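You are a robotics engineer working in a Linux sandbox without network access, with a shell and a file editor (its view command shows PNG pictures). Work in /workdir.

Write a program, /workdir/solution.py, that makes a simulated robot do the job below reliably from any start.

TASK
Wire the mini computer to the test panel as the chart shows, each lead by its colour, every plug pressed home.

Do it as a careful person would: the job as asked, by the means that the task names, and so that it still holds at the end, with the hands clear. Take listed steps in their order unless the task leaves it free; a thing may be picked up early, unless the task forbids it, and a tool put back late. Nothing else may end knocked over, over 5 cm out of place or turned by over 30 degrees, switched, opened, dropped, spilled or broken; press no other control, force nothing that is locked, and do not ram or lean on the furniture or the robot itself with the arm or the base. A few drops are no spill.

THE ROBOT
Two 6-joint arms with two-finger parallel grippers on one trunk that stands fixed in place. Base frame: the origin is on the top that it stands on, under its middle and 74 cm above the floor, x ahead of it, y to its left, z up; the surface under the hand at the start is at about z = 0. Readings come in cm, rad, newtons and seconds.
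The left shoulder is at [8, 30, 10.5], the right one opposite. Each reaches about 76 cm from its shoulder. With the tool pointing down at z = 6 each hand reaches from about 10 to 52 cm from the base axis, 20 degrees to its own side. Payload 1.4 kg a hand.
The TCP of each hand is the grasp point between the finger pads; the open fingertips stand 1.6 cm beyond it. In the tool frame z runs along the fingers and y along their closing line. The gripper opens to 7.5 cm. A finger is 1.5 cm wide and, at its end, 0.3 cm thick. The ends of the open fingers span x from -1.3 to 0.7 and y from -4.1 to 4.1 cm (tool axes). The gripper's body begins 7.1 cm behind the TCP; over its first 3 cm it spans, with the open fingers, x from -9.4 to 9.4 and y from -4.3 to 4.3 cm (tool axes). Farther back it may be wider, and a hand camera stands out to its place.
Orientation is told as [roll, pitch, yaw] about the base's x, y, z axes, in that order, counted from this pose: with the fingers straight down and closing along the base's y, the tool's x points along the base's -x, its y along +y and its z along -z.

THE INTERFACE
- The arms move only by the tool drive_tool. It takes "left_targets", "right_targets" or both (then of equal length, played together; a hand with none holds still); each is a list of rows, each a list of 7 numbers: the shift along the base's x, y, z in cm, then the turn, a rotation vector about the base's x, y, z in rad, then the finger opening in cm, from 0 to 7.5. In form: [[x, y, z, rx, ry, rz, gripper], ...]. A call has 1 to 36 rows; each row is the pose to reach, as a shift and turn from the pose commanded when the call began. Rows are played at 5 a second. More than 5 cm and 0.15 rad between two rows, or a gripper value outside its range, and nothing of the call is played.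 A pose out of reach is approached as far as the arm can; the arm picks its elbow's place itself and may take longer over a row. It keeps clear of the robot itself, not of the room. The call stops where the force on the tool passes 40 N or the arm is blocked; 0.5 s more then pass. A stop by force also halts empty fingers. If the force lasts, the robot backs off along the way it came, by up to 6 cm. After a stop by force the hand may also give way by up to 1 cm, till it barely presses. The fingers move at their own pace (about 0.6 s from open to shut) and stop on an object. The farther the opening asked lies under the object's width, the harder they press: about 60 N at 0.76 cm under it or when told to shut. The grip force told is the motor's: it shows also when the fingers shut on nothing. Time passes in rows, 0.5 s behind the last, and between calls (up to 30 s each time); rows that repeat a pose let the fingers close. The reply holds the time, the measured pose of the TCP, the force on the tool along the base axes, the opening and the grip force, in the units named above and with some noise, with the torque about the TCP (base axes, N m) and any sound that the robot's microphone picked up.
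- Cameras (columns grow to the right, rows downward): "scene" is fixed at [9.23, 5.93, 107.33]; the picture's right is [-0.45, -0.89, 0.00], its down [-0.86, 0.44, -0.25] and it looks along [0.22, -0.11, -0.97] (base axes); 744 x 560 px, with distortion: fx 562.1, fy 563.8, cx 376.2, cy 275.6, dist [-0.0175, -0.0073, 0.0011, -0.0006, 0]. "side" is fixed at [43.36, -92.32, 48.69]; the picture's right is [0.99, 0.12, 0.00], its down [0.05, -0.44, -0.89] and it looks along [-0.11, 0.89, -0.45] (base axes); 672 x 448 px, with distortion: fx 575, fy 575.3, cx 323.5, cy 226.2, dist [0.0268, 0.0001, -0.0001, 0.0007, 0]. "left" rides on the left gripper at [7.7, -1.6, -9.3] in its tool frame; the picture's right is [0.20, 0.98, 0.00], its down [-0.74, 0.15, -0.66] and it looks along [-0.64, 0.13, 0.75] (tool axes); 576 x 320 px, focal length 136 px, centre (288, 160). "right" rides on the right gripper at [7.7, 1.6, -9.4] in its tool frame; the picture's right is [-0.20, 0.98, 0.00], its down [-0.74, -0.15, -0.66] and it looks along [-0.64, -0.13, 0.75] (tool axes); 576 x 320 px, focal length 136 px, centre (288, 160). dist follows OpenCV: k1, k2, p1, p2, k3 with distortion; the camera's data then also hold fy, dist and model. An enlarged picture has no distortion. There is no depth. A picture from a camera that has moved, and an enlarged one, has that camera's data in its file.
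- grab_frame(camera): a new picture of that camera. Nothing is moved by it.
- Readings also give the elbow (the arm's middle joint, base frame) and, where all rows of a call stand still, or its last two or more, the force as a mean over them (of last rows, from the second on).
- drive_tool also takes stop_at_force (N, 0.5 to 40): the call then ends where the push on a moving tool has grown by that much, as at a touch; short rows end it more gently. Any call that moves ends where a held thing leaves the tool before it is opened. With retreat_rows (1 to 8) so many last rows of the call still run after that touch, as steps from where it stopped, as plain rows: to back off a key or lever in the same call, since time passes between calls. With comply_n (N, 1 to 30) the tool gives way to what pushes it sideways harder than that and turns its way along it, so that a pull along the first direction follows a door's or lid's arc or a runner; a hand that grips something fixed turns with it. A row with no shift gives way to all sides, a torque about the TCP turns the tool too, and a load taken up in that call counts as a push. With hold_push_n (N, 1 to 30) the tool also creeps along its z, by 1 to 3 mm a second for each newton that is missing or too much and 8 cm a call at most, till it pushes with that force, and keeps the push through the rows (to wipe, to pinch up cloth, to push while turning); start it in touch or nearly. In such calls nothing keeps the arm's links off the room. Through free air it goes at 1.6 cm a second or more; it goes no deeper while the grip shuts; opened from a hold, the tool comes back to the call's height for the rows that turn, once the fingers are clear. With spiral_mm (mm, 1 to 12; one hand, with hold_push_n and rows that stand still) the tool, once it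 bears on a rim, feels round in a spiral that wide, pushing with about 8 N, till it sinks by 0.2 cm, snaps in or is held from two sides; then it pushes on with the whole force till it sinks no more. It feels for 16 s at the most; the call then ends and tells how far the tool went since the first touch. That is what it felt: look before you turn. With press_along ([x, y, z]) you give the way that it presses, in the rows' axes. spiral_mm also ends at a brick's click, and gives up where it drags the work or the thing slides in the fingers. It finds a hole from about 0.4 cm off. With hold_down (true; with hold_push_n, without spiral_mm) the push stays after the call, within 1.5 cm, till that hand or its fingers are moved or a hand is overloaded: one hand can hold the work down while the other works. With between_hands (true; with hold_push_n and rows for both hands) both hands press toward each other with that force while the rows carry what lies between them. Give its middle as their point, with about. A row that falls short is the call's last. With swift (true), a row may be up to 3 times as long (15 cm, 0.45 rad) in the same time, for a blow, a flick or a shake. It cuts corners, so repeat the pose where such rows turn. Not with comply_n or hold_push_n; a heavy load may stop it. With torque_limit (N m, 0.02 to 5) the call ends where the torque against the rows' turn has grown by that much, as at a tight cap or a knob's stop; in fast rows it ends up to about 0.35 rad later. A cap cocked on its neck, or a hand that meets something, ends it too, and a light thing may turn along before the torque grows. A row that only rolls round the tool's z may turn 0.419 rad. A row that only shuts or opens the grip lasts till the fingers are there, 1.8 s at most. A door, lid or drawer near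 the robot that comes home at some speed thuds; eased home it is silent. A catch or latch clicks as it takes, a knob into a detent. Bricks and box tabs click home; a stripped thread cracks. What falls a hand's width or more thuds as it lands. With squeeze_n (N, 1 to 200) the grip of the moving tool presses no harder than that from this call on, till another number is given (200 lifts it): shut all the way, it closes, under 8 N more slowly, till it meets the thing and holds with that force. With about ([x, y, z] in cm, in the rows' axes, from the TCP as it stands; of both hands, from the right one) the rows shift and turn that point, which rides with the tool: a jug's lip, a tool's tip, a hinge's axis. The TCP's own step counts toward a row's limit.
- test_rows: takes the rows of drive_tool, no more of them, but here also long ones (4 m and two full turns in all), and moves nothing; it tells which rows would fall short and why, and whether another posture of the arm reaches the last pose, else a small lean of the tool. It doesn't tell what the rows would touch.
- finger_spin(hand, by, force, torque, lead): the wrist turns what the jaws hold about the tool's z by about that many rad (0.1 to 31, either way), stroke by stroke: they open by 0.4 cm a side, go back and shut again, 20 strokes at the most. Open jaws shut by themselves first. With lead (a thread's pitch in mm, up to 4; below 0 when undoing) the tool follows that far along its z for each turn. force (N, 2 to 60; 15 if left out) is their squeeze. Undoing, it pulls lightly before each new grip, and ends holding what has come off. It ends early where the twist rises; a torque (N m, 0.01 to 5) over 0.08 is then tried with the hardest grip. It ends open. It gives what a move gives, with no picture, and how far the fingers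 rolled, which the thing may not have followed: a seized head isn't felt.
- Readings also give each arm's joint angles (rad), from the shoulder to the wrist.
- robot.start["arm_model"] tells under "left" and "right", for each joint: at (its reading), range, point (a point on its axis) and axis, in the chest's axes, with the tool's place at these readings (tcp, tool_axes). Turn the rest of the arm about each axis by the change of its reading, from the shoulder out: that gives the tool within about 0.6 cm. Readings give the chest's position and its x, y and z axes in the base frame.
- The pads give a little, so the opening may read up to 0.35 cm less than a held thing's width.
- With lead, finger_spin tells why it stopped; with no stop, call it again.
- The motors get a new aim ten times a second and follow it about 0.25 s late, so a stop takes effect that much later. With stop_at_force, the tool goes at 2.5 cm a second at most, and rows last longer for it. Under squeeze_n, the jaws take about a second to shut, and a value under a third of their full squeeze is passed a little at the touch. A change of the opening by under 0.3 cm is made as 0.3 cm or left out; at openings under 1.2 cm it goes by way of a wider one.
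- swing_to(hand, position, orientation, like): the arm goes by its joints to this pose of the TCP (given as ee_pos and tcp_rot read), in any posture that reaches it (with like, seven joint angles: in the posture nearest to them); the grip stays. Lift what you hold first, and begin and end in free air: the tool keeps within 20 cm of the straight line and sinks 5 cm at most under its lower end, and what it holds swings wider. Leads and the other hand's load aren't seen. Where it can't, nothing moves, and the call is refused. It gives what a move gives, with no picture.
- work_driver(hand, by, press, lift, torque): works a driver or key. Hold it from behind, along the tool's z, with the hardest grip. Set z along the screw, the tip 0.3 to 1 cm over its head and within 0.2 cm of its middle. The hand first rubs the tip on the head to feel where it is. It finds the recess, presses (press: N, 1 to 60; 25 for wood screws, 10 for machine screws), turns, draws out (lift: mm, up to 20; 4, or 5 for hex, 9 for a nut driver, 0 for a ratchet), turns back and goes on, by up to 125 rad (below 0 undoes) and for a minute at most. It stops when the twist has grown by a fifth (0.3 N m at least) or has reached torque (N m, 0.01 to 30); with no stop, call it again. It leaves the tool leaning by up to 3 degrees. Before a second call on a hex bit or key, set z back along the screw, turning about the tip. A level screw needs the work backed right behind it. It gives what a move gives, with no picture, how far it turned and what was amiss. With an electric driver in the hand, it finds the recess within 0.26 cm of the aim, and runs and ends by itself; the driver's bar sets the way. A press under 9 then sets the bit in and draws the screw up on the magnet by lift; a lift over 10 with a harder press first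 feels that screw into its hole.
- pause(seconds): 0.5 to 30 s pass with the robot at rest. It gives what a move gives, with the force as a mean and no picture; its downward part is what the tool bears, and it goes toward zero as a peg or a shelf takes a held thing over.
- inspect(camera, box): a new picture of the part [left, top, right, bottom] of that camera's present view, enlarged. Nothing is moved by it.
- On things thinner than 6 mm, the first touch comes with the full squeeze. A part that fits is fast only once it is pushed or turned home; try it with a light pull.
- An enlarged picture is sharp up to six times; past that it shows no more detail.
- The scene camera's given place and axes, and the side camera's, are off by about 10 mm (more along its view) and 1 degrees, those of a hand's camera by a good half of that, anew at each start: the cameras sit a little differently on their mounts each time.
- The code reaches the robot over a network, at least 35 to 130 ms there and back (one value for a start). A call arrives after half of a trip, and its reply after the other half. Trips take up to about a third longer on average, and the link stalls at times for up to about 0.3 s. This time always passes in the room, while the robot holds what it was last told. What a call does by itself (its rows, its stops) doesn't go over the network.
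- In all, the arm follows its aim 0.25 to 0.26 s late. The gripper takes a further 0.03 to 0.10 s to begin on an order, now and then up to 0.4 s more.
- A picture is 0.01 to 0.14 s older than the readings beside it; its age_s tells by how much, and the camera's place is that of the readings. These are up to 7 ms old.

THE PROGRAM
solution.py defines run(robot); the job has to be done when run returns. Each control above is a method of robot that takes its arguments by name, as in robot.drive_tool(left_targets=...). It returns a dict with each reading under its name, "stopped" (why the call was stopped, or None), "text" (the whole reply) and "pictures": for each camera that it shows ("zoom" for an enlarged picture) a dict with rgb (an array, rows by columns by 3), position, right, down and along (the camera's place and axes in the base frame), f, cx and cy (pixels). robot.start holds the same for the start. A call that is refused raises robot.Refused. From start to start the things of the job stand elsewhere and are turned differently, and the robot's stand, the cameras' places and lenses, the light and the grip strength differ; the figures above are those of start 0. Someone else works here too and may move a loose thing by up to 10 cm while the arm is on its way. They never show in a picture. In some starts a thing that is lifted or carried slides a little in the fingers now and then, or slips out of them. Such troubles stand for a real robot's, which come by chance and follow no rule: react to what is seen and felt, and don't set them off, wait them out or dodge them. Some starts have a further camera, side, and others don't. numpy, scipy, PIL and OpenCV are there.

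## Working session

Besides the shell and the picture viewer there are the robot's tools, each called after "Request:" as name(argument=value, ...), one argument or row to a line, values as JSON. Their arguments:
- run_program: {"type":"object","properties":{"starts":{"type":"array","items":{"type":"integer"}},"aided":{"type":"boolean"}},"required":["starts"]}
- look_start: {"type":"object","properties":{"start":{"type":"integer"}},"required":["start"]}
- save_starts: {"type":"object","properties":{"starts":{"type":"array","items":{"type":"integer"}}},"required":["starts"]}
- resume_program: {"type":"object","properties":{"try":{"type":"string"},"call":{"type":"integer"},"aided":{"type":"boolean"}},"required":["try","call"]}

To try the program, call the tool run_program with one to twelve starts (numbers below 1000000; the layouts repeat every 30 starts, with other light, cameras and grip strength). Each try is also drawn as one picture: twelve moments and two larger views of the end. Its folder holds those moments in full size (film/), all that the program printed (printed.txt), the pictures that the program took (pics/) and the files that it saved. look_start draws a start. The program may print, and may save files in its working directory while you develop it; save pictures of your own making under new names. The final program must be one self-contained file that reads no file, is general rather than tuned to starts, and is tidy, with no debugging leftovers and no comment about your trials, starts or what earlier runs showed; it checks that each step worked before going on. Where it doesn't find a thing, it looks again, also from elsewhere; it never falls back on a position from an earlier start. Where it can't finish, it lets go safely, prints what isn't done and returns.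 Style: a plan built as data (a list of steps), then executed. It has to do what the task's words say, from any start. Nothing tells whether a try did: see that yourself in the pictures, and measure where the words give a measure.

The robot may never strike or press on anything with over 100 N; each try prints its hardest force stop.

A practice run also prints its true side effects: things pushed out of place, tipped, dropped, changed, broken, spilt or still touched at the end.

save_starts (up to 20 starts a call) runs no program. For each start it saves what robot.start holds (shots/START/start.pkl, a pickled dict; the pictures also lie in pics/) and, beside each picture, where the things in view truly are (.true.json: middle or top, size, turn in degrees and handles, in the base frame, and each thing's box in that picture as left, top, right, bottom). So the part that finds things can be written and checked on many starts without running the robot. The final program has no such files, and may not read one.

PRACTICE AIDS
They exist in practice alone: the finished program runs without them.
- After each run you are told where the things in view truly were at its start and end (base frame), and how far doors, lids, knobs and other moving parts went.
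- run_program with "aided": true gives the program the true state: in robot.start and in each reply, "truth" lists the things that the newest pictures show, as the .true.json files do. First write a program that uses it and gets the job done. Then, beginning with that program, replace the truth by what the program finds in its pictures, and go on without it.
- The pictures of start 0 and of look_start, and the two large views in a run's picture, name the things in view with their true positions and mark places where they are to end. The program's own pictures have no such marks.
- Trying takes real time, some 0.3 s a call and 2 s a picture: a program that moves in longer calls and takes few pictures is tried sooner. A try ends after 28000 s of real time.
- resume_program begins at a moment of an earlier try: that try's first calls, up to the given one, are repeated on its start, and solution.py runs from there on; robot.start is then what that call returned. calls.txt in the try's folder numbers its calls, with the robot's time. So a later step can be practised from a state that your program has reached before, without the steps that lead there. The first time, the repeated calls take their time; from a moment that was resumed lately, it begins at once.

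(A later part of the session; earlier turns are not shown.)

```bash
cd /workdir; ls; cat stub.py; wc -l src/*.py; cat src/g_job.py
```

```text
__pycache__
an1.py
build.py
core.py
dbundle.py
dev.py
devlog.py
dmodel.py
ed.py
face_left.pkl
face_right.pkl
final.py
fing.pkl
fmodel.py
lay.py
ld.py
lg.sh
lk.py
lying.pkl
mont.py
nt.sh
pics
pmodel.py
pmodel2.py
reach.py
runs
seg.sh
shots
sm.py
sm.sh
solution.py
src
src_v1
src_v2
src_v3
src_v4
src_v4b
start0
stub.py
t1.py
t10.py
t11.py
t12.py
t13.py
t14.py
t15.py
t16.py
t17.py
t18.py
t19.py
t2.py
t20.py
t3.py
t4.py
t5.py
t6.py
t7.py
t8.py
t9.py
v
vis.py
import sys; sys.path.insert(0,'/workdir')
from core import run
   94 src/a_geometry.py
  184 src/b_view.py
  204 src/c_plug.py
  190 src/d_face.py
  183 src/e_arm.py
  535 src/f_hand.py
  121 src/g_job.py
 1511 total


# ---------------------------------------------------------------- the job

# The wiring chart: for each lead, its socket on the computer and on the panel.
CHART = {'black': ('POWER', 'SUPPLY'), 'green': ('VIDEO', 'SCREEN'), 'red': ('USB A', 'DISK'),
         'white': ('USB B', 'KEYS'), 'yellow': ('LAN', 'TEST NET')}

# A step of the plan. Its action may give further steps, which are taken next; without a vital one the job ends.
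Step = collections.namedtuple('Step', 'hand words action arguments tries vital', defaults=[(), 2, False])


def shuts_in(hand, first, later):
    """Whether the later plug lies where the hand can't take it once the first is plugged in."""
    plug = PLUGS[later]
    spot = hand.lying[later][0] @ plug.underside
    return (hand.off_cord(first, spot[:3, 3], 5) < 2.7
            or not hand.clears(frame([.5, 0, 0]) @ spot @ pinch(plug.width), 3., [first]))


def wiring_order(hand, colours):
    """The colours in the order in which the plugs and cords are least in each other's way."""
    costs = {}
    for first, later in itertools.permutations(colours, 2):
        places = [hand.side * hand.face.places[hand.sockets[colour]] for colour in (first, later)]
        cost = .2 * (places[0] > places[1]) + .7 * hand.attempts[first]
        cost += next((colour == later for colour in reversed(hand.laid) if colour in (first, later)), False)
        if later in hand.lying:
            cost += np.clip(2 - hand.off_cord(first, apply(hand.lying[later][0], MIDDLE)) / 2.5, 0, 1)
            cost += 3 * shuts_in(hand, first, later)
        if first in hand.lying:
            pose, top = hand.lying[first]
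            beside = np.array([[x, y, 0] for x in (-2.8, -1.5) for y in np.arange(-1.6, 1.7, .2)])
            cost += 1.5 * (top.read(PLUGS[later].likeness(top), apply(pose, beside)).max() > .7)
            cost += 3 * PLUGS[later].lies_over(PLUGS[first], top, pose)
        else:
            cost += 2
        costs[first, later] = cost
    return min(itertools.permutations(colours), key=lambda order: sum(costs[pair] for pair in itertools.combinations(order, 2)))


def connect(hand, plug):
    """Takes a plug, after laying it flat and within reach if need be, and presses it home."""
    hand.attempts[plug.colour] += 1
    for _ in range(8):
        if plug.colour in hand.seated:
            return
        if hand.pick(plug):
            return hand.insert(plug)
        if hand.fresh:
            hand.shift(plug)
        else:
            hand.locate(plug, anew=True)
    raise Setback('the plug does not come within reach')


def plan_wiring(hand, rounds):
    """Looks at the loose plugs and plans the next move."""
    loose = [colour for colour in hand.sockets if colour not in hand.seated]
    if not rounds or not loose:
        return []
    hand.survey(loose, 2)
    first, *rest = wiring_order(hand, loose)
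    LOG('order', first, *rest)  #dev
    step = Step(hand, f'plug the {first} lead into {hand.sockets[first]}', connect, [PLUGS[first]])
    for colour in rest:
        if colour in hand.lying and hand.laid.count(colour) + sum(miss[0] == colour for miss in hand.misses) < 3 and shuts_in(hand, first, colour):
            step = Step(hand, f'make room at the {colour} plug', Hand.shift, [PLUGS[colour], [first]], tries=1)
    return [step, Step(hand, 'look at the loose plugs', plan_wiring, [rounds - 1])]


def plan_repairs(hand, rounds):
    hand.check_plugs()
    if not rounds or not hand.undone():
        return []
    return [*(Step(hand, f'press the {colour} plug home', Hand.reseat, [PLUGS[colour]], tries=1) for colour in hand.proud),
            Step(hand, 'look at the loose plugs', plan_wiring, [3]),
            Step(hand, 'check the plugs again', plan_repairs, [rounds - 1])]


def plan_job(left, right):
    plan = []
    for hand in (left, right):
        plan += [Step(hand, 'measure the fingers', Hand.calibrate, vital=True),
                 Step(hand, 'find the sockets', Hand.find_device, vital=True),
                 Step(hand, 'stand clear', Hand.park, vital=True)]
    for hand in (left, right):
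        plan += [Step(hand, 'find the way that the device faces', Hand.square_up),
                 Step(hand, 'look at the loose plugs', plan_wiring, [13]),
                 Step(hand, 'check the plugs', plan_repairs, [3]),
                 Step(hand, 'stand clear', Hand.park, vital=True)]
    return plan + [Step(left, 'check the plugs once more', plan_repairs, [2]), Step(left, 'stand clear', Hand.park)]


def execute(robot, plan):
    plan = list(plan)
    while plan:
        step = plan.pop(0)
        for _ in range(step.tries):
            try:
                LOG('STEP', step.hand.name, step.words, step.hand.reply['t'], 'wall', CLOCK())  #dev
                further = step.action(step.hand, *step.arguments)
                plan[:0] = further if isinstance(further, list) else []
                break
            except (Setback, robot.Refused) as setback:
                print(f'The {step.hand.name} hand was to {step.words}, but: {setback}')
                LOG('SETBACK', setback)  #dev
                step.hand.recover()
        else:
            if step.vital:
                return


def run(robot):
    begin()  #dev
    hands = [Hand(robot, name, face, {colour: sockets[end] for colour, sockets in CHART.items()})
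             for end, (name, face) in enumerate([('left', COMPUTER), ('right', PANEL)])]
    hands[0].other, hands[1].other = hands[::-1]
    execute(robot, plan_job(*hands))
    undone = [f'the {colour} lead is not home in {hand.sockets[colour]}' for hand in hands for colour in hand.undone()]
    print('Not done: ' + '; '.join(undone) if undone else 'All ten plugs are home.')
```

```bash
cd /workdir; cat src/f_hand.py
```

```text
# ---------------------------------------------------------------- one hand's skills

LEAN = .46              # the fingers lean forward by this much, so that they clear the case when the plug is home
GRIP_SLACK = 1.3        # the fingers open at least this much wider than what they are to take
SOCKET_HEIGHT = 4.55
WALL, PARTS = 34, -18   # how far it is from the computer's middle to the wall, and from the panel's to the spare parts
# Where a held plug is measured, with the mat behind it: its tip's depth in the socket, and how far it points down.
STANDS = [(-10.5, .36), (-9.5, .44), (-8.5, .5), (-7.5, .56)]
# Where the hand looks for plugs: x, the shift outwards, z, pitch and the turn outwards.
LOOKOUTS = [(33, 0, 13, 0, 0), (20, -1, 12, .15, .3), (19, -14, 12, .15, .4), (27, -10, 13, .1, 0), (28, 5, 13, .1, 0),
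            (36, 6, 13, 0, 0), (36, -7, 13, 0, 0), (30, -20, 13, 0, 0)]
# The way that a cord takes from its socket: backwards, and towards the middle of the bench.
CORD_RUN = np.array([[-3, 0], [-5, 0], [-7, 0], [-9, .2], [-11, .7], [-13.5, 2], [-15.5, 4], [-17, 7], [-17.5, 10], [-17.5, 13]])
LEAD_SPAN = 57          # a plug may be taken this far from the socket that holds the lead's other end
# Where the tip is aimed, to the left and above the socket's middle, at one try after another.
AIMS = [(0, 0), (0, 0), (0, .2), (0, -.2), (.2, 0), (-.2, 0)]


def raised(pose, height):
    return frame([0, 0, height]) @ pose


def above(tool, height):
    """The pose drawn back upwards, in the plane between the fingers."""
    across = tool[:3, 1]
    return frame(height * unit(np.array([0, 0, 1]) - across * across[2])) @ tool


def pinch(width, lean=LEAN, skew=0., roll=0.):
    """The tool's pose over a spot on the mat, where it holds something of this width that lies along x."""
    tool = frame([-.26, 0, .6 * abs(np.sin(lean))], tool_axes(0, -lean, 0)) @ frame([0, 0, -FINGER[0][0]])
    return level([0, 0, abs(np.sin(roll)) * width / 2], skew) @ frame(axes=turn([roll, 0, 0])) @ tool


def opening_for(width, grasp):
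    return width + GRIP_SLACK + abs(grasp[0, 1])


def gripper_points(opening):
    """Points on the outside of the fingers, their rail and the camera, in tool axes."""
    sections = np.array([[[x, side * (opening / 2 + outer), z] for x in np.linspace(front, back, 3) for side in (-1, 1)]
                         for z, front, back, _, outer in FINGER])
    fingers = np.linspace(sections[:-1], sections[1:], 4).reshape(-1, 3)
    body = [[x, y, z] for x, z, half in ((1, -7, 4.4), (-9.4, -6.5, 4.4), (9.4, -8, 3.5)) for y in (-half, 0, half)]
    return np.r_[fingers, body]


class Hand(Arm):
    """An arm, the device on its side and what it knows of the plugs there."""

    def __init__(self, robot, name, face, sockets):
        super().__init__(robot, name)
        self.face, self.sockets = face, sockets
        self.other = None           # the other hand
        self.square = 0.            # the way that the device faces
        self.device = None          # the face's pose, set level and square
        self.face_pose = None       # the face's pose as the readings last had it
        self.seated = set()         # the colours that are plugged in
        self.proud = {}             # by colour: how far a plug that is in its socket sticks out
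        self.rolls = {colour: itertools.cycle((self.side, -self.side)) for colour in sockets}
        self.attempts = collections.Counter()
        self.laid = []              # the colours in the order in which their leads were laid down
        self.lying = {}             # by colour: a loose plug's pose and the overhead picture that showed it
        self.maps = []              # the overhead pictures of the last survey
        self.fresh = False          # that survey covered the mat, and nothing was touched since
        self.misses = []            # colour and place of each grasp that failed
        self.aims = {colour: itertools.cycle(AIMS) for colour in sockets}
        self.load = None            # the plug whose lead is in the fingers, and the tool's pose over it as it lay
        self.held = None            # the pose, in tool axes, of a plug that is held for plugging in

    def undone(self):
        return [colour for colour in self.sockets if colour not in self.seated or colour in self.proud]

    # -- moving about

    def clears(self, tool, opening, seated=None):
        """Whether the hand at this pose stays off the device, the plugs in it and what stands beside it."""
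        points = gripper_points(opening)
        x, y, z = apply(inverse(self.device) @ tool, points).T
        hits = (x > -.4) & (np.abs(y) < self.face.half_width + 1.3) & (z < FACE_TOP + .6)
        if self.side > 0:
            wrist = apply(tool, [0, 0, -17])
            motor = wrist + 7.5 * unit((wrist - self.chain.points[0]) * [1, 1, 0]) + [0, 4, 0]
            hits |= np.maximum(y, apply(inverse(self.device), motor)[1]) > WALL
        else:
            hits |= (y < PARTS) & (points[:, 2] < -5) & (z + SOCKET_HEIGHT < np.clip(x + 24, 0, 7))
        for colour in self.seated if seated is None else seated:
            hits |= (x > -5.7) & (np.abs(y - self.face.places[self.sockets[colour]]) < 2) & (z < 1.2)
        return not hits.any()

    def suits(self, tool, opening, margin):
        return self.clears(tool, opening) and self.chain.reaches(tool, margin) and self.chain.reaches(above(tool, 5), 0)

    def rise(self):
        if self.aim[2, 3] < 9:
            self.go(above(self.aim, 10.5 - self.aim[2, 3]))

    def withdraw(self, height=6):
        """Takes what is held up off the mat and back from the device."""
        lifted = above(self.aim, height) if self.aim[2, 3] < 3.5 else self.aim
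        self.go(lifted, frame([min(0, self.device[0, 3] - 7.5 - lifted[0, 3]), 0, 0]) @ lifted, step=2.5)

    def park(self):
        self.rise()
        self.go(frame([26, self.side * 32, 13], tool_axes(0, 0, 0)))

    # -- looking

    def calibrate(self):
        """Measures the mat's colour and where the fingers are in the hand's camera."""
        for yaw in (1.3, 1., 1.5):
            self.go(frame([30, self.side * 30, 13], tool_axes(0, 0, 0)),
                    frame([24, self.side * 22, 11], tool_axes(0, .29, -self.side * yaw)))
            shots = []
            for opening, zoom in ((7.5, 2.7), (2., 6.)):
                self.grip(opening)
                view = self.look(apply(self.pose, [0, 0, -.3]), zoom, [])
                self.mat = view.mat = self.mat if shots else mat_colour(view)
                shots.append((view, self.gap))
            in_camera, share = fit_fingers(shots, self.as_read)
            LOG('fingers', share, self.mat)  #dev
            if share > .5:
                self.in_camera = in_camera
                return
        raise Setback('the fingers are not to be made out')

    def find_device(self):
        """Finds the row of sockets by its labels; gives the view that showed it."""
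        self.rise()
        self.opening = 7.5
        for x, shift in ((33, 0), (30, -8), (30, 6), (26, 0)):
            y = self.face.side_of_bench + self.side * shift
            self.go(frame([x, y, 18], tool_axes(0, -.45, 0)))
            guess = frame([x + 8, y, SOCKET_HEIGHT])
            view = self.look(guess[:3, 3], 2.)
            pose, count = self.face.fit(view, self.face.search(view, inverse(view.pose) @ guess)[1])
            if count > .7 * len(self.face.letters):
                self.face_pose = view.pose @ pose
                upright = turn([0, 0, self.square]) @ self.face_pose[:3, :3].T
                place = self.pose[:3, 3] + upright @ (self.face_pose - self.pose)[:3, 3]
                self.device = level([*place[:2], SOCKET_HEIGHT], self.square)
                LOG('face', count, untwist(self.face_pose), untwist(self.device))  #dev
                return view
        raise Setback('the sockets are not to be seen')

    def square_up(self):
        """The two devices stand in one line, which tells the way that they face better than an arm's readings do."""
        x, y = self.side * (self.device - self.other.device)[:2, 3]
        self.square = np.arctan2(-x, y)
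        self.device = level(self.device[:3, 3], self.square)

    def check_plugs(self):
        """Looks whether the plugs that went in are still there, straight and home."""
        view = self.find_device()
        self.proud = {}
        for colour in sorted(self.seated):
            home = inverse(view.pose) @ self.face_pose @ self.face.socket(self.sockets[colour])
            pose, share = max((PLUGS[colour].fit(view, home @ frame([x, 0, 0]), [.3, .1, .03, .01, .01, .06], (4, 3, 2))
                               for x in (0, -.35, -.7)), key=lambda fit: fit[1])
            PLUGS[colour].note(view, pose, share)  #dev
            depth, *_, yaw = untwist(inverse(home) @ pose)
            LOG('check', colour, share, depth, 57 * yaw)  #dev
            if share < .3:
                self.seated.remove(colour)
            elif max(-depth / .21, abs(yaw) / .07) > 1 + 2.5 * (1 - share):
                self.proud[colour] = -depth

    def off_cord(self, colour, points, length=None):
        """How far points on the mat are from the way that this colour's cord takes once it is plugged in."""
        points = apply(inverse(self.device @ self.face.socket(self.sockets[colour])), points)[..., None, :2]
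        return np.linalg.norm(CORD_RUN[:length] * [1, -self.side] - points, axis=-1).min(-1)

    def missed(self, colour, place):
        return sum(other == colour and np.linalg.norm((spot - place)[:2]) < 2 for other, spot in self.misses)

    def survey(self, wanted, least):
        """Looks for the loose plugs from one lookout after another, at least so many, till the wanted ones are found."""
        self.rise()
        self.opening, self.maps = 7.5, []
        self.lying = {colour: found for colour, found in self.lying.items() if colour not in wanted}
        sure = {colour: .36 if colour in wanted else .55 for colour in self.sockets if colour not in self.seated}
        middle = (self.device[1, 3] + self.side * 36) / 2
        for x, shift, z, pitch, yaw in LOOKOUTS:
            self.go(frame([min(x, self.device[0, 3] - 4.5), middle + self.side * shift, z],
                          tool_axes(0, pitch, self.side * yaw)))
            view = self.look(apply(self.pose, [4, 0, 1.6]), 1.6)
            top = view.overhead([6, middle - 28], [50, middle + 28], .5, .1)
            self.maps.append(top)
            marks = []  #dev
            for colour in sure:
                for score, pose in PLUGS[colour].search(view, top):
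                    ahead, across, _ = apply(inverse(self.device) @ pose, MIDDLE)
                    score *= .85 ** self.missed(colour, apply(pose, MIDDLE))
                    if score > sure[colour]:
                        score *= np.interp(len(PLUGS[colour].trace(top, pose)), [2, 4, 16], [.8, .9, 1])
                    if score > sure[colour] and (ahead < .8 or abs(across) > self.face.half_width):
                        sure[colour], self.lying[colour] = score, (pose, top)
                        marks += list(PLUGS[colour].outline(view, inverse(view.pose) @ pose, 2)[2])  #dev
            NOTE('survey', view, marks)  #dev
            if len(self.maps) >= least and all(sure[colour] > .55 for colour in wanted):
                break
        self.fresh = len(self.maps) > 1
        LOG('survey', len(self.maps), *['%s %.2f (%.1f %.1f) %d' % (c, sure[c], *apply(self.lying[c][0], MIDDLE)[:2], np.degrees(heading(self.lying[c][0]))) for c in sure if c in self.lying])  #dev

    def locate(self, plug, anew=False):
        """A loose plug's pose and the overhead picture that showed it."""
        if plug.colour not in self.lying or (anew and not self.fresh):
            self.survey([plug.colour], 2 if anew else 1)
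        if plug.colour not in self.lying:
            raise Setback('the plug is not to be seen')
        return self.lying[plug.colour]

    def sight(self, plug, spot, by_cord, zoom, reach):
        """Finds the spot under a plug or its cord again, from close by."""
        view = self.look(spot[:3, 3], zoom)
        if by_cord:
            sure, spot = plug.refind_cord(view, spot, reach)
        else:
            sure, pose = plug.either_way(lambda shape: shape.refind(view, spot, reach))
            spot = pose @ plug.underside
        LOG('cord' if by_cord else 'lying', sure, spot[:3, 3], Rotation.from_matrix(spot[:3, :3]).as_euler('xyz', True))  #dev
        if sure < .34:
            raise Setback('the lead is not where it was')
        return spot

    # -- taking hold and letting go

    def choose(self, spot, width, grasps, margin=.1):
        """The first of these grasps at a spot that the hand can take, or None."""
        for grasp in grasps:
            tool = spot @ grasp
            if self.suits(tool, opening_for(width, grasp), margin) and self.admits(above(tool, 9), raised(tool, -.3)):
                return grasp
        return None

    def hover(self, tool):
        for _ in range(3):
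            if self.distance(above(tool, 1.9)) < .6 and abs((inverse(tool) @ self.pose)[1, 3]) < .25:
                return
            self.ease(above(tool, 1.9))

    def set_down(self, plug, spot, by_cord, grasp):
        """Takes a last look from close above and sets the open fingers on the mat; gives the true spot."""
        for _ in range(3):
            self.ease(above(spot @ grasp, 1.9))
            spot = self.sight(plug, spot, by_cord, 5., 1.4)
            self.hover(spot @ grasp)
            self.ease(raised(spot @ grasp, -.25), learn=0)
            high = (self.pose - spot @ grasp)[2, 3]
            if high > .3: LOG('HIGH', high)  #dev
            if plug.glossy and not by_cord and .3 < high < .75:
                spot = raised(spot, high)
            elif high < .75:
                return spot
        raise Setback('the fingers do not get down beside the lead')

    def seize(self, plug, spot, by_cord, grasp, others):
        """Closes the fingers on a plug or its cord, by this grasp or a similar one of the others.

        Gives the true spot, or None if the plug lay on its side and was rolled over instead.
        """
        width = CORD if by_cord else plug.width
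        lay, top = self.lying.pop(plug.colour)
        beside = top.read(plug.room(top), apply(spot, [[0, side * (width / 2 + 1.3), 0] for side in (-1, 1)])).min()
        self.misses.append((plug.colour, spot[:3, 3]))
        self.fresh, self.opening = False, opening_for(width, grasp)
        self.go(above(spot @ grasp, 9), above(spot @ grasp, 4.5))
        spot = self.sight(plug, spot, by_cord, 3., 4.)
        grasp = self.choose(spot, width, [other for other in others if np.linalg.norm(difference(other, grasp)[3:]) < .65], .07)
        if grasp is None:
            raise Setback('the lead is out of reach there')
        self.opening = opening_for(width, grasp)
        if beside > .9 and abs(grasp[2, 1]) < .1 and self.clears(spot @ grasp, self.opening + 1):
            self.opening += 1
        LOG('grasp', tool_angles(grasp[:3, :3]), beside, self.opening - width)  #dev
        spot = self.set_down(plug, spot, by_cord, grasp)
        self.grip(0.)
        if by_cord and self.gap < .16:
            self.let_go(width)
            self.ease(raised(spot @ grasp, -.7), learn=0)
            self.grip(0.)
        LOG('grip', self.gap - width, (inverse(spot @ grasp) @ self.pose)[:3, 3])  #dev
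        least = .09 if by_cord else plug.height - .2
        if not least < self.gap < width + .14 + width * abs(grasp[2, 1]) / 2:
            self.let_go(width)
            raise Setback('the fingers did not close on the lead alone')
        if not by_cord:
            lay = spot @ inverse(plug.underside)
        self.misses = [miss for miss in self.misses if miss[0] != plug.colour]
        if not by_cord and plug.on_side and self.gap < (plug.width + plug.height) / 2 - .08:
            self.tip_over(spot, plug.width, next(self.rolls[plug.colour]))
            return None
        self.load = plug, inverse(level([*lay[:2, 3], plug.height / 2], heading(lay))) @ self.pose
        return spot

    def tip_over(self, spot, height, way):
        """Lets go of a plug that lies on its side, bears on its top with the shut fingers and rolls it over."""
        LOG('TIPPED', way)  #dev
        ahead, across = level([0, 0, 0], heading(spot))[:3, :2].T
        tool = frame(.7 * ahead) @ self.pose
        if not self.clears(frame(4 * way * across) @ raised(tool, height), 0.):
            way = -way
        self.let_go()
        self.go(above(tool, height + 1.5))
        self.grip(0.)
        self.ease(raised(tool, height + .7))
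        stroke = [frame(way * run * across) @ raised(tool, height - .45) for run in (0, 0, 0, 4.5, 4.5)]
        self.play([self.chain.posture(pose)[0] + self.trim for pose in stroke], step=.5)
        self.rise()

    def let_go(self, width=0.):
        self.load = None
        self.grip(min(max(self.gap, width) + GRIP_SLACK, 7.5))

    def bed_costs(self, beds, coming):
        """How crowded each of these poses of the held plug is, how near to the cords and how far to go."""
        plug, hold = self.load
        points = np.array([apply(bed, np.arange(-4.5, .6, 1.)[:, None] * [1, 0, 0]) for bed in beds])
        room = np.min([top.read(plug.room(top), points) for top in self.maps], (0, 2))
        moves = np.array([difference(bed @ hold, self.pose) for bed in beds])
        costs = (.08 * np.linalg.norm(moves[:, :2], axis=1) + .15 * np.abs(moves[:, 5]) * np.linalg.norm(hold[:2, 3])
                 + 3 * np.clip(2.2 - room, 0, None) - np.minimum(room, 3.5))
        for colour in self.seated.union(coming):
            costs += 2 * np.clip(3.5 - self.off_cord(colour, points, 6).min(1), 0, None)
        if plug.colour in self.other.seated:
            anchor = (self.other.device @ self.other.face.socket(self.other.sockets[plug.colour]))[:3, 3]
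            return costs + 5 * np.clip(np.linalg.norm(points[:, 0] - anchor, axis=1) - LEAD_SPAN, 0, None)
        return costs + .3 * np.clip(self.side * moves[:, 1], 0, None)

    def choose_bed(self, coming):
        """Where the tool has to go for its plug to lie free and in easy reach."""
        plug, hold = self.load
        beds = [level([self.device[0, 3] - back, self.side * y, plug.height / 2], self.side * yaw)
                for back in np.arange(6.5, 19, 1.5) for y in np.arange(12, 45, 2.) for yaw in (.35, .6, .85, 1.1, 1.35, 1.6)]
        slack = frame([0, -self.side * max(0, np.linalg.norm(hold[:2, 3]) - 7) / 2, 0])
        costs = self.bed_costs(beds, coming)
        for i in np.argsort(costs):
            tool = slack @ beds[i] @ hold
            if (self.suits(frame([.7, 0, 0]) @ beds[i] @ plug.underside @ pinch(plug.width), plug.width + 3, .25)
                    and self.suits(tool, 3., .07) and self.admits(raised(tool, 6), tool)):
                LOG('bed', apply(beds[i], MIDDLE), np.degrees(heading(beds[i])), costs[i])  #dev
                return tool
        LOG('bed none')  #dev
        return frame([self.device[0, 3] - 10, self.aim[1, 3], hold[2, 3] + plug.height / 2], self.aim[:3, :3])

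    def lay_down(self, coming=()):
        """Lays the plug that hangs in the fingers on a free part of the mat, clear of the cords of the coming colours."""
        plug, hold = self.load
        height = min(5 + .4 * np.linalg.norm(hold[:2, 3]), 10)
        self.withdraw(height)
        tool = self.choose_bed(coming)
        self.go(raised(tool, height), raised(tool, .6), step=2.5)
        LOG('laid', self.gap)  #dev
        self.laid.append(plug.colour)
        self.let_go()

    def recover(self):
        """After a setback: lays down what is held, or else lets go of it, and lifts the hand clear."""
        self.trim = np.zeros(6)
        if self.load and self.gap > .05:
            with contextlib.suppress(Setback, self.robot.Refused):
                self.lay_down()
        with contextlib.suppress(Setback, self.robot.Refused):
            if self.opening == 0:
                self.let_go()
            self.rise()

    # -- making a plug easy to take

    def shift(self, plug, coming=()):
        """Lifts a plug by its body or else by its cord, however the hand gets at it, and lays it where it is easy to take."""
        pose, top = self.locate(plug, anew=True)
        spots = [pose @ plug.underside] + plug.trace(top, pose)[1:]
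        NOTE('trace', top, top.project(apply(inverse(top.pose), np.array([s[:3, 3] for s in spots]))))  #dev
        room = top.read(plug.room(top), np.array([spot[:3, 3] for spot in spots]))
        options = []
        for i, spot in enumerate(spots):
            width = CORD if i else plug.width
            cost = (i > 0) + .25 * i + 7 * max(0, width / 2 + 1.3 - room[i]) + 5 * self.missed(plug.colour, spot[:3, 3])
            ways = sorted((1.5 * abs(lean) + 4 * abs(skew) + (40 if i else 6) * abs(roll), lean, skew + flip, roll)
                          for flip in (0, np.pi) for lean in (0, .23, -.23, .46, -.46) for skew in (0, .3, -.3)
                          for roll in (0, .18, -.18, .32, -.32))
            grasps = [pinch(width, *way[1:]) for way in ways]
            options += [(cost + way[0], i, width, grasp, grasps) for way, grasp in zip(ways, grasps)]
        for _, i, width, grasp, others in sorted(options, key=lambda option: option[0]):
            if self.choose(spots[i], width, [grasp]) is not None:
                LOG('SHIFT', plug.colour, i, room[i])  #dev
                if self.seize(plug, spots[i], i > 0, grasp, others) is not None:
                    self.lay_down(coming)
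                return
        self.misses.append((plug.colour, spots[0][:3, 3]))
        del self.lying[plug.colour]
        raise Setback('the lead is out of reach')

    def pick(self, plug):
        """Takes a plug by the grasp that it is plugged in with, if it lies so that the hand can; tells whether it did."""
        spot = self.locate(plug)[0] @ plug.underside
        grasps = [pinch(plug.width, LEAN, skew) for skew in (0, .15, -.15, .3, -.3, .45, -.45)]
        self.rise()
        grasp = None if self.missed(plug.colour, spot[:3, 3]) else self.choose(spot, plug.width, grasps)
        spot = None if grasp is None else self.seize(plug, spot, False, grasp, grasps)
        if spot is None:
            return False
        ahead = unit(self.pose[:3, :3].T @ spot[:3, 0] * [1, 0, 1])
        place = (inverse(self.pose) @ spot)[:3, 3] * [1, 0, 1]
        self.held = frame(place, np.c_[ahead, [0, 1, 0], np.cross(ahead, [0, 1, 0])]) @ inverse(plug.underside)
        return True

    # -- plugging in

    def measure_held(self, plug):
        """Measures how the plug sits between the fingers; it may have slid."""
        fingers = finger_parts(self.gap)
        near = fingers[3:] if inverse(self.in_camera)[1, 3] < 0 else fingers[:3]
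        view = self.look(apply(self.pose @ self.held, MIDDLE), 6., fingers if plug.glossy else near)
        slides = [(0, 0, 0)] + [(x, z, pitch) for x in (0, -.5, .5) for z in (0, -.4, .3) for pitch in (0, -.25, .25)][1:]
        best, agreed = self.in_camera @ self.held, .25
        for x, z, pitch in slides:
            guess = self.in_camera @ self.held @ frame(MIDDLE) @ twist([x, 0, z, 0, pitch, 0]) @ frame(-MIDDLE)
            pose, share = plug.fit(view, guess, [.1, .01, .04, .01, .015, .01], (12, 8, 5, 3, 2, 2))
            if share - .1 * any((x, z, pitch)) > agreed:
                best, agreed = pose, share - .1 * any((x, z, pitch))
            if agreed > .5:
                break
        plug.note(view, best, agreed)  #dev
        LOG('held', agreed, untwist(inverse(self.held) @ inverse(self.in_camera) @ best) * [1, 1, 1, 57, 57, 57])  #dev
        self.held = inverse(self.in_camera) @ best
        return agreed

    def held_well(self):
        """Whether the plug is held near enough to level and with the fingers behind its front."""
        tool = inverse(self.held)
        LOG('corner', tool_angles(tool[:3, :3])[1] + LEAN, apply(tool, [FINGER[1][1], 0, FINGER[1][0]])[0])  #dev
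        return -.25 < tool_angles(tool[:3, :3])[1] + LEAN < .33 and apply(tool, [FINGER[1][1], 0, FINGER[1][0]])[0] < .2

    def sight_socket(self, plug):
        view = self.look(apply(self.mouth(plug), [0, 0, .8]), 2.6)
        view.hide([apply(self.in_camera @ self.held, points) for points in plug.parts], 2)
        guess = inverse(view.pose) @ self.face_pose
        pose, count = self.face.refit(view, guess)
        if count < 5:
            pose, count = self.face.fit(view, self.face.search(view, guess)[1])
        if count < 5:
            raise Setback('the labels are not to be seen')
        self.face_pose = view.pose @ pose
        LOG('sight', count)  #dev

    def mouth(self, plug):
        return self.face_pose @ self.face.socket(self.sockets[plug.colour])

    def tip(self, plug):
        """Where the held plug's tip is in the socket's frame."""
        tip = untwist(inverse(self.mouth(plug)) @ self.pose @ self.held @ frame([plug.tip_length, 0, 0]))
        LOG('tip', tip * [1, 1, 1, 57, 57, 57])  #dev
        return tip[:3]

    def at_socket(self, plug, depth, aim=(0, 0), dip=0.):
        """The tool's pose that puts the tip so deep into the socket, off its middle by aim and pointing down by dip."""
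        return self.mouth(plug) @ twist([depth - plug.tip_length, *aim, 0, dip, 0]) @ inverse(self.held)

    def line_up(self, plug, aim, feel):
        """Sets the tip into the socket's mouth; tells whether it stands there straight.

        The camera tells directions better than distances, so the tip is taken to be where it meets the face.
        """
        self.go(self.at_socket(plug, -2.5))
        self.sight_socket(plug)
        for leeway in (.17, .2, .25, .3):
            self.ease(self.at_socket(plug, -.8, aim))
            self.sight_socket(plug)
            for _ in range(3):
                if np.abs(self.tip(plug)[1:] - aim).max() < .12:
                    break
                self.ease(self.at_socket(plug, -.8, aim))
            self.ease(self.at_socket(plug, .45 if feel else .1, aim), learn=0)
            depth, *aside = self.tip(plug)
            if depth < -.2 or (feel and depth > .22):
                sight = apply(self.held, [plug.tip_length, 0, 0]) - inverse(self.in_camera)[:3, 3]
                self.held = frame(-depth * sight / (sight @ self.held[:3, 0])) @ self.held
                LOG('felt', depth)  #dev
            elif min(np.abs(np.subtract(aside, aim)).max(), np.abs(aside).max()) < leeway:
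                return True
            feel = False
        return False

    def press_home(self, plug):
        """Pushes till the plug snaps in; tells whether it is home."""
        mouth, self.heard = self.mouth(plug), ''
        for newtons, rows, shake in ((6, 8, 1), (28, 12, 0), (34, 12, .5)):
            self.press(newtons * mouth[:3, 0], mouth[:3, 3], rows, shake)
            depth = self.tip(plug)[0]
            if 'snap' in self.heard and newtons > 6:
                return True
            if newtons > 6 and depth < .25:
                return False
        agreed = self.measure_held(plug)
        self.sight_socket(plug)
        depth, *aside = self.tip(plug)
        return agreed > .55 and depth > plug.tip_length - .15 and np.abs(aside).max() < .3

    def leave_socket(self):
        self.let_go()
        self.go(frame([-1, 0, 3]) @ self.aim, frame([-2, 0, 6]) @ self.aim)

    def insert(self, plug):
        for again, aim in enumerate(itertools.islice(self.aims[plug.colour], 2)):
            self.withdraw()
            stands = [self.at_socket(plug, depth, (0, 1.8), dip) for depth, dip in STANDS]
            self.go(next((stand for stand in stands if self.chain.reaches(stand, .02)), stands[-1]))
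            self.measure_held(plug)
            if not self.held_well():
                raise Setback('the plug sits askew in the fingers')
            if self.line_up(plug, aim, again or plug.glossy) and self.press_home(plug):
                self.seated.add(plug.colour)
                LOG('DONE', plug.colour, self.heard)  #dev
                return self.leave_socket()
        raise Setback('the plug does not go in')

    def reseat(self, plug):
        """Takes hold of a plug that sticks out of its socket and presses it home."""
        self.rise()
        self.held, self.opening = inverse(plug.underside @ pinch(plug.width)), plug.width + GRIP_SLACK
        depth = plug.tip_length - self.proud[plug.colour]
        self.go(above(self.at_socket(plug, depth), 7), above(self.at_socket(plug, depth), 5))
        for height, learn in ((2.5, .7), (2.5, .7), (0, 0)):
            self.sight_socket(plug)
            self.ease(above(self.at_socket(plug, depth), height), learn)
        self.grip(0.)
        home = abs(self.gap - plug.width) < .3 and self.press_home(plug)
        LOG('RESEAT', plug.colour, home, self.heard)  #dev
        self.leave_socket()
        if not home:
            raise Setback('the plug did not snap in')
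```

```bash
cd /workdir; cat src/c_plug.py
```

```text
# ---------------------------------------------------------------- the plugs

BODY_LENGTH, BOOT_LENGTH, CORD = 3.1, 1.1, .54
MIDDLE = np.array([-BODY_LENGTH / 2, 0, 0])


def disc(x, radius):
    angles = np.arange(32) * np.pi / 16
    return np.c_[np.full(32, x), radius * np.cos(angles), radius * np.sin(angles)]


class Plug:
    """A plug's shape. Its frame lies in the front of the body, x towards the tip and z up."""

    def __init__(self, colour, width, height, tip):
        self.colour, self.width, self.height, self.tip_length = colour, width, height, tip[0]
        self.glossy = colour == 'black'         # its sides mirror the mat, so its outline tells little of its distance
        self.underside = frame([-1.95, 0, -height / 2])     # the spot under it where it is pinched
        self.on_side = Plug(colour, height, width, (tip[0], tip[2], tip[1])) if width > height else None
        signs = np.array([[i, j, k] for i in (-1, 1) for j in (-1, 1) for k in (-1, 1)], float)
        corner = unit(np.array([c for c in np.ndindex(5, 5, 5) if max(c) == 4 and sum(c) % 2 == 0], float))
        rounded = np.array([BODY_LENGTH, width, height]) / 2 + min(.25, .18 * width) * (corner - 1)
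        body = (rounded * signs[:, None]).reshape(-1, 3)
        metal = np.r_[disc(0, tip[1] / 2), disc(tip[0], tip[1] / 2)] if width == height else (signs + [1, 0, 0]) * tip / 2
        rear = -BODY_LENGTH - BOOT_LENGTH
        self.parts = [body - [BODY_LENGTH / 2, 0, 0], metal, np.r_[disc(-BODY_LENGTH, .42), disc(rear, CORD / 2)],
                      np.r_[disc(rear, CORD / 2), disc(rear - 1.5, CORD / 2)]]

    def likeness(self, view):
        """How much each pixel looks like this lead."""
        red, green, blue = view.shades()
        grey = np.clip(np.minimum.reduce([(red - blue - .06) / .26, (1 - red + blue) / .25,
                                          (.25 - green + (red + blue) / 2) / .15]), 0, 1)
        if self.colour == 'white':
            pale = grey * np.clip((red + .75) / .3, 0, 1)
            wide = np.clip((cv2.blur(pale, (int(.45 * view.focal),) * 2) - .3) / .25, 0, 1)
            own = pale * np.maximum((red - .15 * wide) / .45, .75 * (1 - wide))
        else:
            own = {'black': np.minimum(grey, (-blue - .35) / .4),
                   'red': (red - green - .3) / .8,
                   'green': (green - (red + blue) / 2 - .1) / .5,
                   'yellow': np.minimum(((red + green) / 2 - blue - .6) / .8, (1 - red + green) / .3)}[self.colour]
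        return np.clip(own, 0, 1)

    def outline(self, view, pose, step):
        behind = inverse(pose)[0, 3] < 0
        columns = outline(view, self.parts, pose, step, [[2, 3] if behind else [1, 2], [0], [0, 3], []])
        return [column[columns[0] < 3] for column in columns]

    def fit(self, view, guess, prior, reaches):
        """The plug's pose in the camera, from its edges, and the share of the body's outline that agrees."""
        red, _, blue = view.shades()
        own, off_mat = self.likeness(view), np.clip((red - blue) / .35, 0, 1)
        if self.glossy:
            own = (own + np.clip((-blue - .3) / .7, 0, 1)) / 2
        middle = frame(MIDDLE)
        pose, share = guess, 0.
        for reach in reaches:
            part, points, pixels, normals = self.outline(view, pose, 3)
            seen, found = pixels.copy(), np.zeros(len(pixels), bool)
            for like, chosen in ((own, part != 1), (off_mat, part == 1)):
                seen[chosen], found[chosen] = find_edges(view, like, pixels[chosen], normals[chosen], reach)
            if found.sum() < 10:
                return guess, 0.

            def moved(x):
                return guess @ middle @ twist(x) @ inverse(middle)

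            x, misfit, _ = solve(lambda x: ((view.project(apply(moved(x), points[found])) - seen[found])
                                            * normals[found]).sum(1) / .7, prior)
            pose = moved(x)
            share = ((np.abs(misfit) < 1.2) & (part[found] != 1)).sum() / max((part != 1).sum(), 1)
        return pose, share

    def note(self, view, pose, share):  #dev
        NOTE('plug %s %.2f' % (self.colour, share), view, self.outline(view, pose, 3)[2])  #dev

    def match(self, top, own, place, yaws, heights, reach=2.2):
        """The best match in an overhead view, of a plug lying near this place: score and pose."""
        cell = (top.pose[2, 3] - self.height / 2) / top.focal
        half = int(6.5 / cell)
        spot = np.round(top.project(apply(inverse(top.pose), [*place, self.height / 2]))).astype(int)
        blank = View(np.zeros((2 * half + 1, 2 * half + 1, 3)), top.focal, top.centre - spot + half, top.pose)
        slack = int(reach / cell)
        size = (2 * (half + slack) + 1,) * 2
        signed = np.pad((2 * own - 1) * (top.hidden < .5), 1).astype(np.float32)
        window = cv2.getRectSubPix(signed, size, tuple(spot + 1.))
        best = (-1., None)
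        for z in heights:
            scale = (top.pose[2, 3] - z) / (top.pose[2, 3] - self.height / 2)
            centre = top.pose[:3, 3] + scale * (np.array([*place, self.height / 2]) - top.pose[:3, 3])
            for yaw in yaws:
                pose = level(centre, yaw) @ frame(-MIDDLE)
                masks = np.zeros((4, *blank.hidden.shape), np.uint8)
                for mask, points in zip(masks, self.parts):
                    corners = hull(blank, apply(inverse(top.pose) @ pose, points))[1]
                    corners -= .5 * unit(corners - corners.mean(0))
                    cv2.fillConvexPoly(mask, np.round(corners * 8).astype(np.int32), 1, shift=3)
                solid = masks[0] | masks[2]
                away = cv2.distanceTransform(1 - solid, cv2.DIST_L2, 3) * cell
                free = cv2.distanceTransform(1 - (masks[1] | masks[3]), cv2.DIST_L2, 3) * cell
                rim = (away > 0) & (away < .5) & (free > .15)
                tail = masks[3] > solid
                kernel = .45 * solid / solid.sum() + .05 * tail / max(tail.sum(), 1) - .5 * rim / rim.sum()
                _, score, _, at = cv2.minMaxLoc(cv2.matchTemplate(window, kernel.astype(np.float32), cv2.TM_CCORR))
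                if score > best[0]:
                    shift = (np.array(at) - slack) * [1, -1] * cell * scale
                    best = score, frame([*shift, 0]) @ pose
        return best

    def either_way(self, examine):
        """How sure the better finding is, of the plug lying flat or on its side, and its pose as if it lay flat."""
        sure, pose = examine(self)
        if sure < .75 and self.on_side:
            other, turned = examine(self.on_side)
            if .9 * other > sure:
                return .9 * other, turned @ frame([0, 0, (self.height - self.width) / 2])
        return sure, pose

    def search(self, view, top):
        """Plugs of this colour in a view and its overhead picture: how sure each is, and its pose."""
        cell = (top.pose[2, 3] - self.height / 2) / top.focal
        own = self.likeness(top) * (top.hidden < .5)
        blobs = cv2.GaussianBlur(own, (0, 0), .45 / cell) - cv2.GaussianBlur(own, (0, 0), 1.6 / cell)
        mat, ring = np.maximum(top.bare(), .3 * top.hidden), disc(0, 3.2)[:, ::-1]

        def examine(shape):
            score, pose = shape.match(top, own, place, np.arange(24) * np.pi / 12, [shape.height / 2])
            if score < .45:
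                return 0., pose
            score, pose = shape.match(top, own, place, heading(pose) + np.array([-.12, 0, .12]), [shape.height / 2])
            share = shape.fit(view, inverse(view.pose) @ pose, [1, 1, 1, .03, .03, .1], (4, 3, 2))[1]
            return score * min(1, share / .85), pose

        for _ in range(8):
            _, strength, _, pixel = cv2.minMaxLoc(blobs)
            if strength < .2:
                return
            cv2.circle(blobs, pixel, int(3 / cell), 0, -1)
            place = top.pose[:2, 3] + (pixel - top.centre) * [cell, -cell]
            if top.read(mat, ring + [*place, 0]).mean() > .25:
                yield self.either_way(examine)

    def refind(self, view, spot, reach):
        """From a close view: how sure it is that the plug lies within reach of the spot, and its pose."""
        middle, yaws = apply(spot @ inverse(self.underside), MIDDLE), heading(spot) + np.arange(-3, 4) * .1
        place = (middle + (middle - view.pose[:3, 3]) * (middle[2] - self.height / 2) / (view.pose[2, 3] - middle[2]))[:2]
        top = view.overhead(place - 7 - reach, place + 7 + reach, self.height / 2, .08)
        free, flat = (self.height / 2 + np.arange(-.4, .9, .4), [1, .05, .05]), (middle[2:], [.005, .003, .003])
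        for heights, loose in [flat] if self.glossy else [free, flat]:
            score, pose = self.match(top, self.likeness(top), place, yaws, heights, reach)
            pose, share = self.fit(view, inverse(view.pose) @ pose, [1, 1, *loose, .1], (8, 6, 4, 3, 2, 2))
            if share > .76:         # a poorer fit is no guide to height and tilt
                break
        self.note(view, pose, share)  #dev
        return score * min(1, share / .7), view.pose @ pose

    def trace(self, top, pose):
        """Spots on the mat under this plug's cord, a centimetre apart from the boot on, each heading for the plug."""
        own = cv2.GaussianBlur(np.where(top.hidden < .5, self.likeness(top), np.float32(.1)), (0, 0), 1.5)
        spot = level([*apply(pose, [-BODY_LENGTH - BOOT_LENGTH, 0, 0])[:2], 0], heading(pose))
        ahead, bends, spots, lost = np.arange(.5, 2.1, .25)[:, None] * [-1, 0, 0], np.arange(-6, 7) * .08, [], 0
        while len(spots) < 32 and lost < 4:
            options = [spot @ level([0, 0, 0], bend) for bend in bends]
            scores = top.read(own, np.array([apply(option, ahead + [0, 0, CORD / 2]) for option in options])).mean(1)
            spot = options[np.argmax(scores - .2 * bends ** 2)] @ frame([-1, 0, 0])
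            spots.append(spot)
            lost = lost + 1 if scores.max() < .15 else 0
        return spots[:len(spots) - lost]

    def lies_over(self, other, top, pose):
        """Whether this lead lies across the cord of the other plug, which has this pose in an overhead picture."""
        steps = [[x, 0, CORD / 2] for x in np.arange(0, 1, .2)]
        points = np.reshape([apply(spot, steps) for spot in [pose] + other.trace(top, pose)[:16]], (-1, 3))
        return (top.read(self.likeness(top) - other.likeness(top) - top.hidden, points) > .5).any()

    def refind_cord(self, view, spot, reach):
        """From a close view: how sure it is that the cord runs past within reach of the spot, and the spot under it."""
        own = np.where(view.hidden < .5, self.likeness(view), np.float32(.3))
        strip = np.array([[x, y, CORD / 2] for y in (-.15, 0, .15, -.5, .5) for x in np.linspace(-1.3, 1.3, 9)])
        options = [spot @ level([0, y, 0], yaw) for y in np.arange(-reach, reach, .04) for yaw in np.arange(-6, 7) * .07]
        points = np.array([apply(option, strip) for option in options])
        values, on_mat = view.read(own, points), view.read(view.bare(), points[:, 27:]).mean(1)
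        scores = (values[:, :27].mean(1) - .5 * values[:, 27:].mean(1)) * np.minimum(3 * on_mat, 1)
        best = options[scores.argmax()]
        NOTE('cord %.2f' % scores.max(), view, view.project(apply(inverse(view.pose) @ best, strip)))  #dev
        return scores.max(), best

    def room(self, top):
        """For each pixel of an overhead picture, how far it is to anything on the mat but this lead."""
        square = np.ones((3, 3), np.uint8)
        own = cv2.dilate(cv2.erode(self.likeness(top), square), square, iterations=3)
        busy = cv2.morphologyEx(np.uint8((top.bare() < .5) & (own < .4) & (top.hidden < .5)), cv2.MORPH_OPEN, square)
        return cv2.distanceTransform(1 - busy, cv2.DIST_L2, 3) * np.float32(top.pose[2, 3] / top.focal)


PLUGS = {plug.colour: plug for plug in (
    Plug('black', 1.15, 1.15, (.92, .55, .55)),
    Plug('green', 1.95, 1.1, (.9, 1.4, .45)),
    Plug('red', 1.6, 1., (1.1, 1.2, .45)),
    Plug('white', 1.6, 1., (1.1, 1.2, .45)),
    Plug('yellow', 1.45, 1.2, (1.2, 1.16, .8)))}
```

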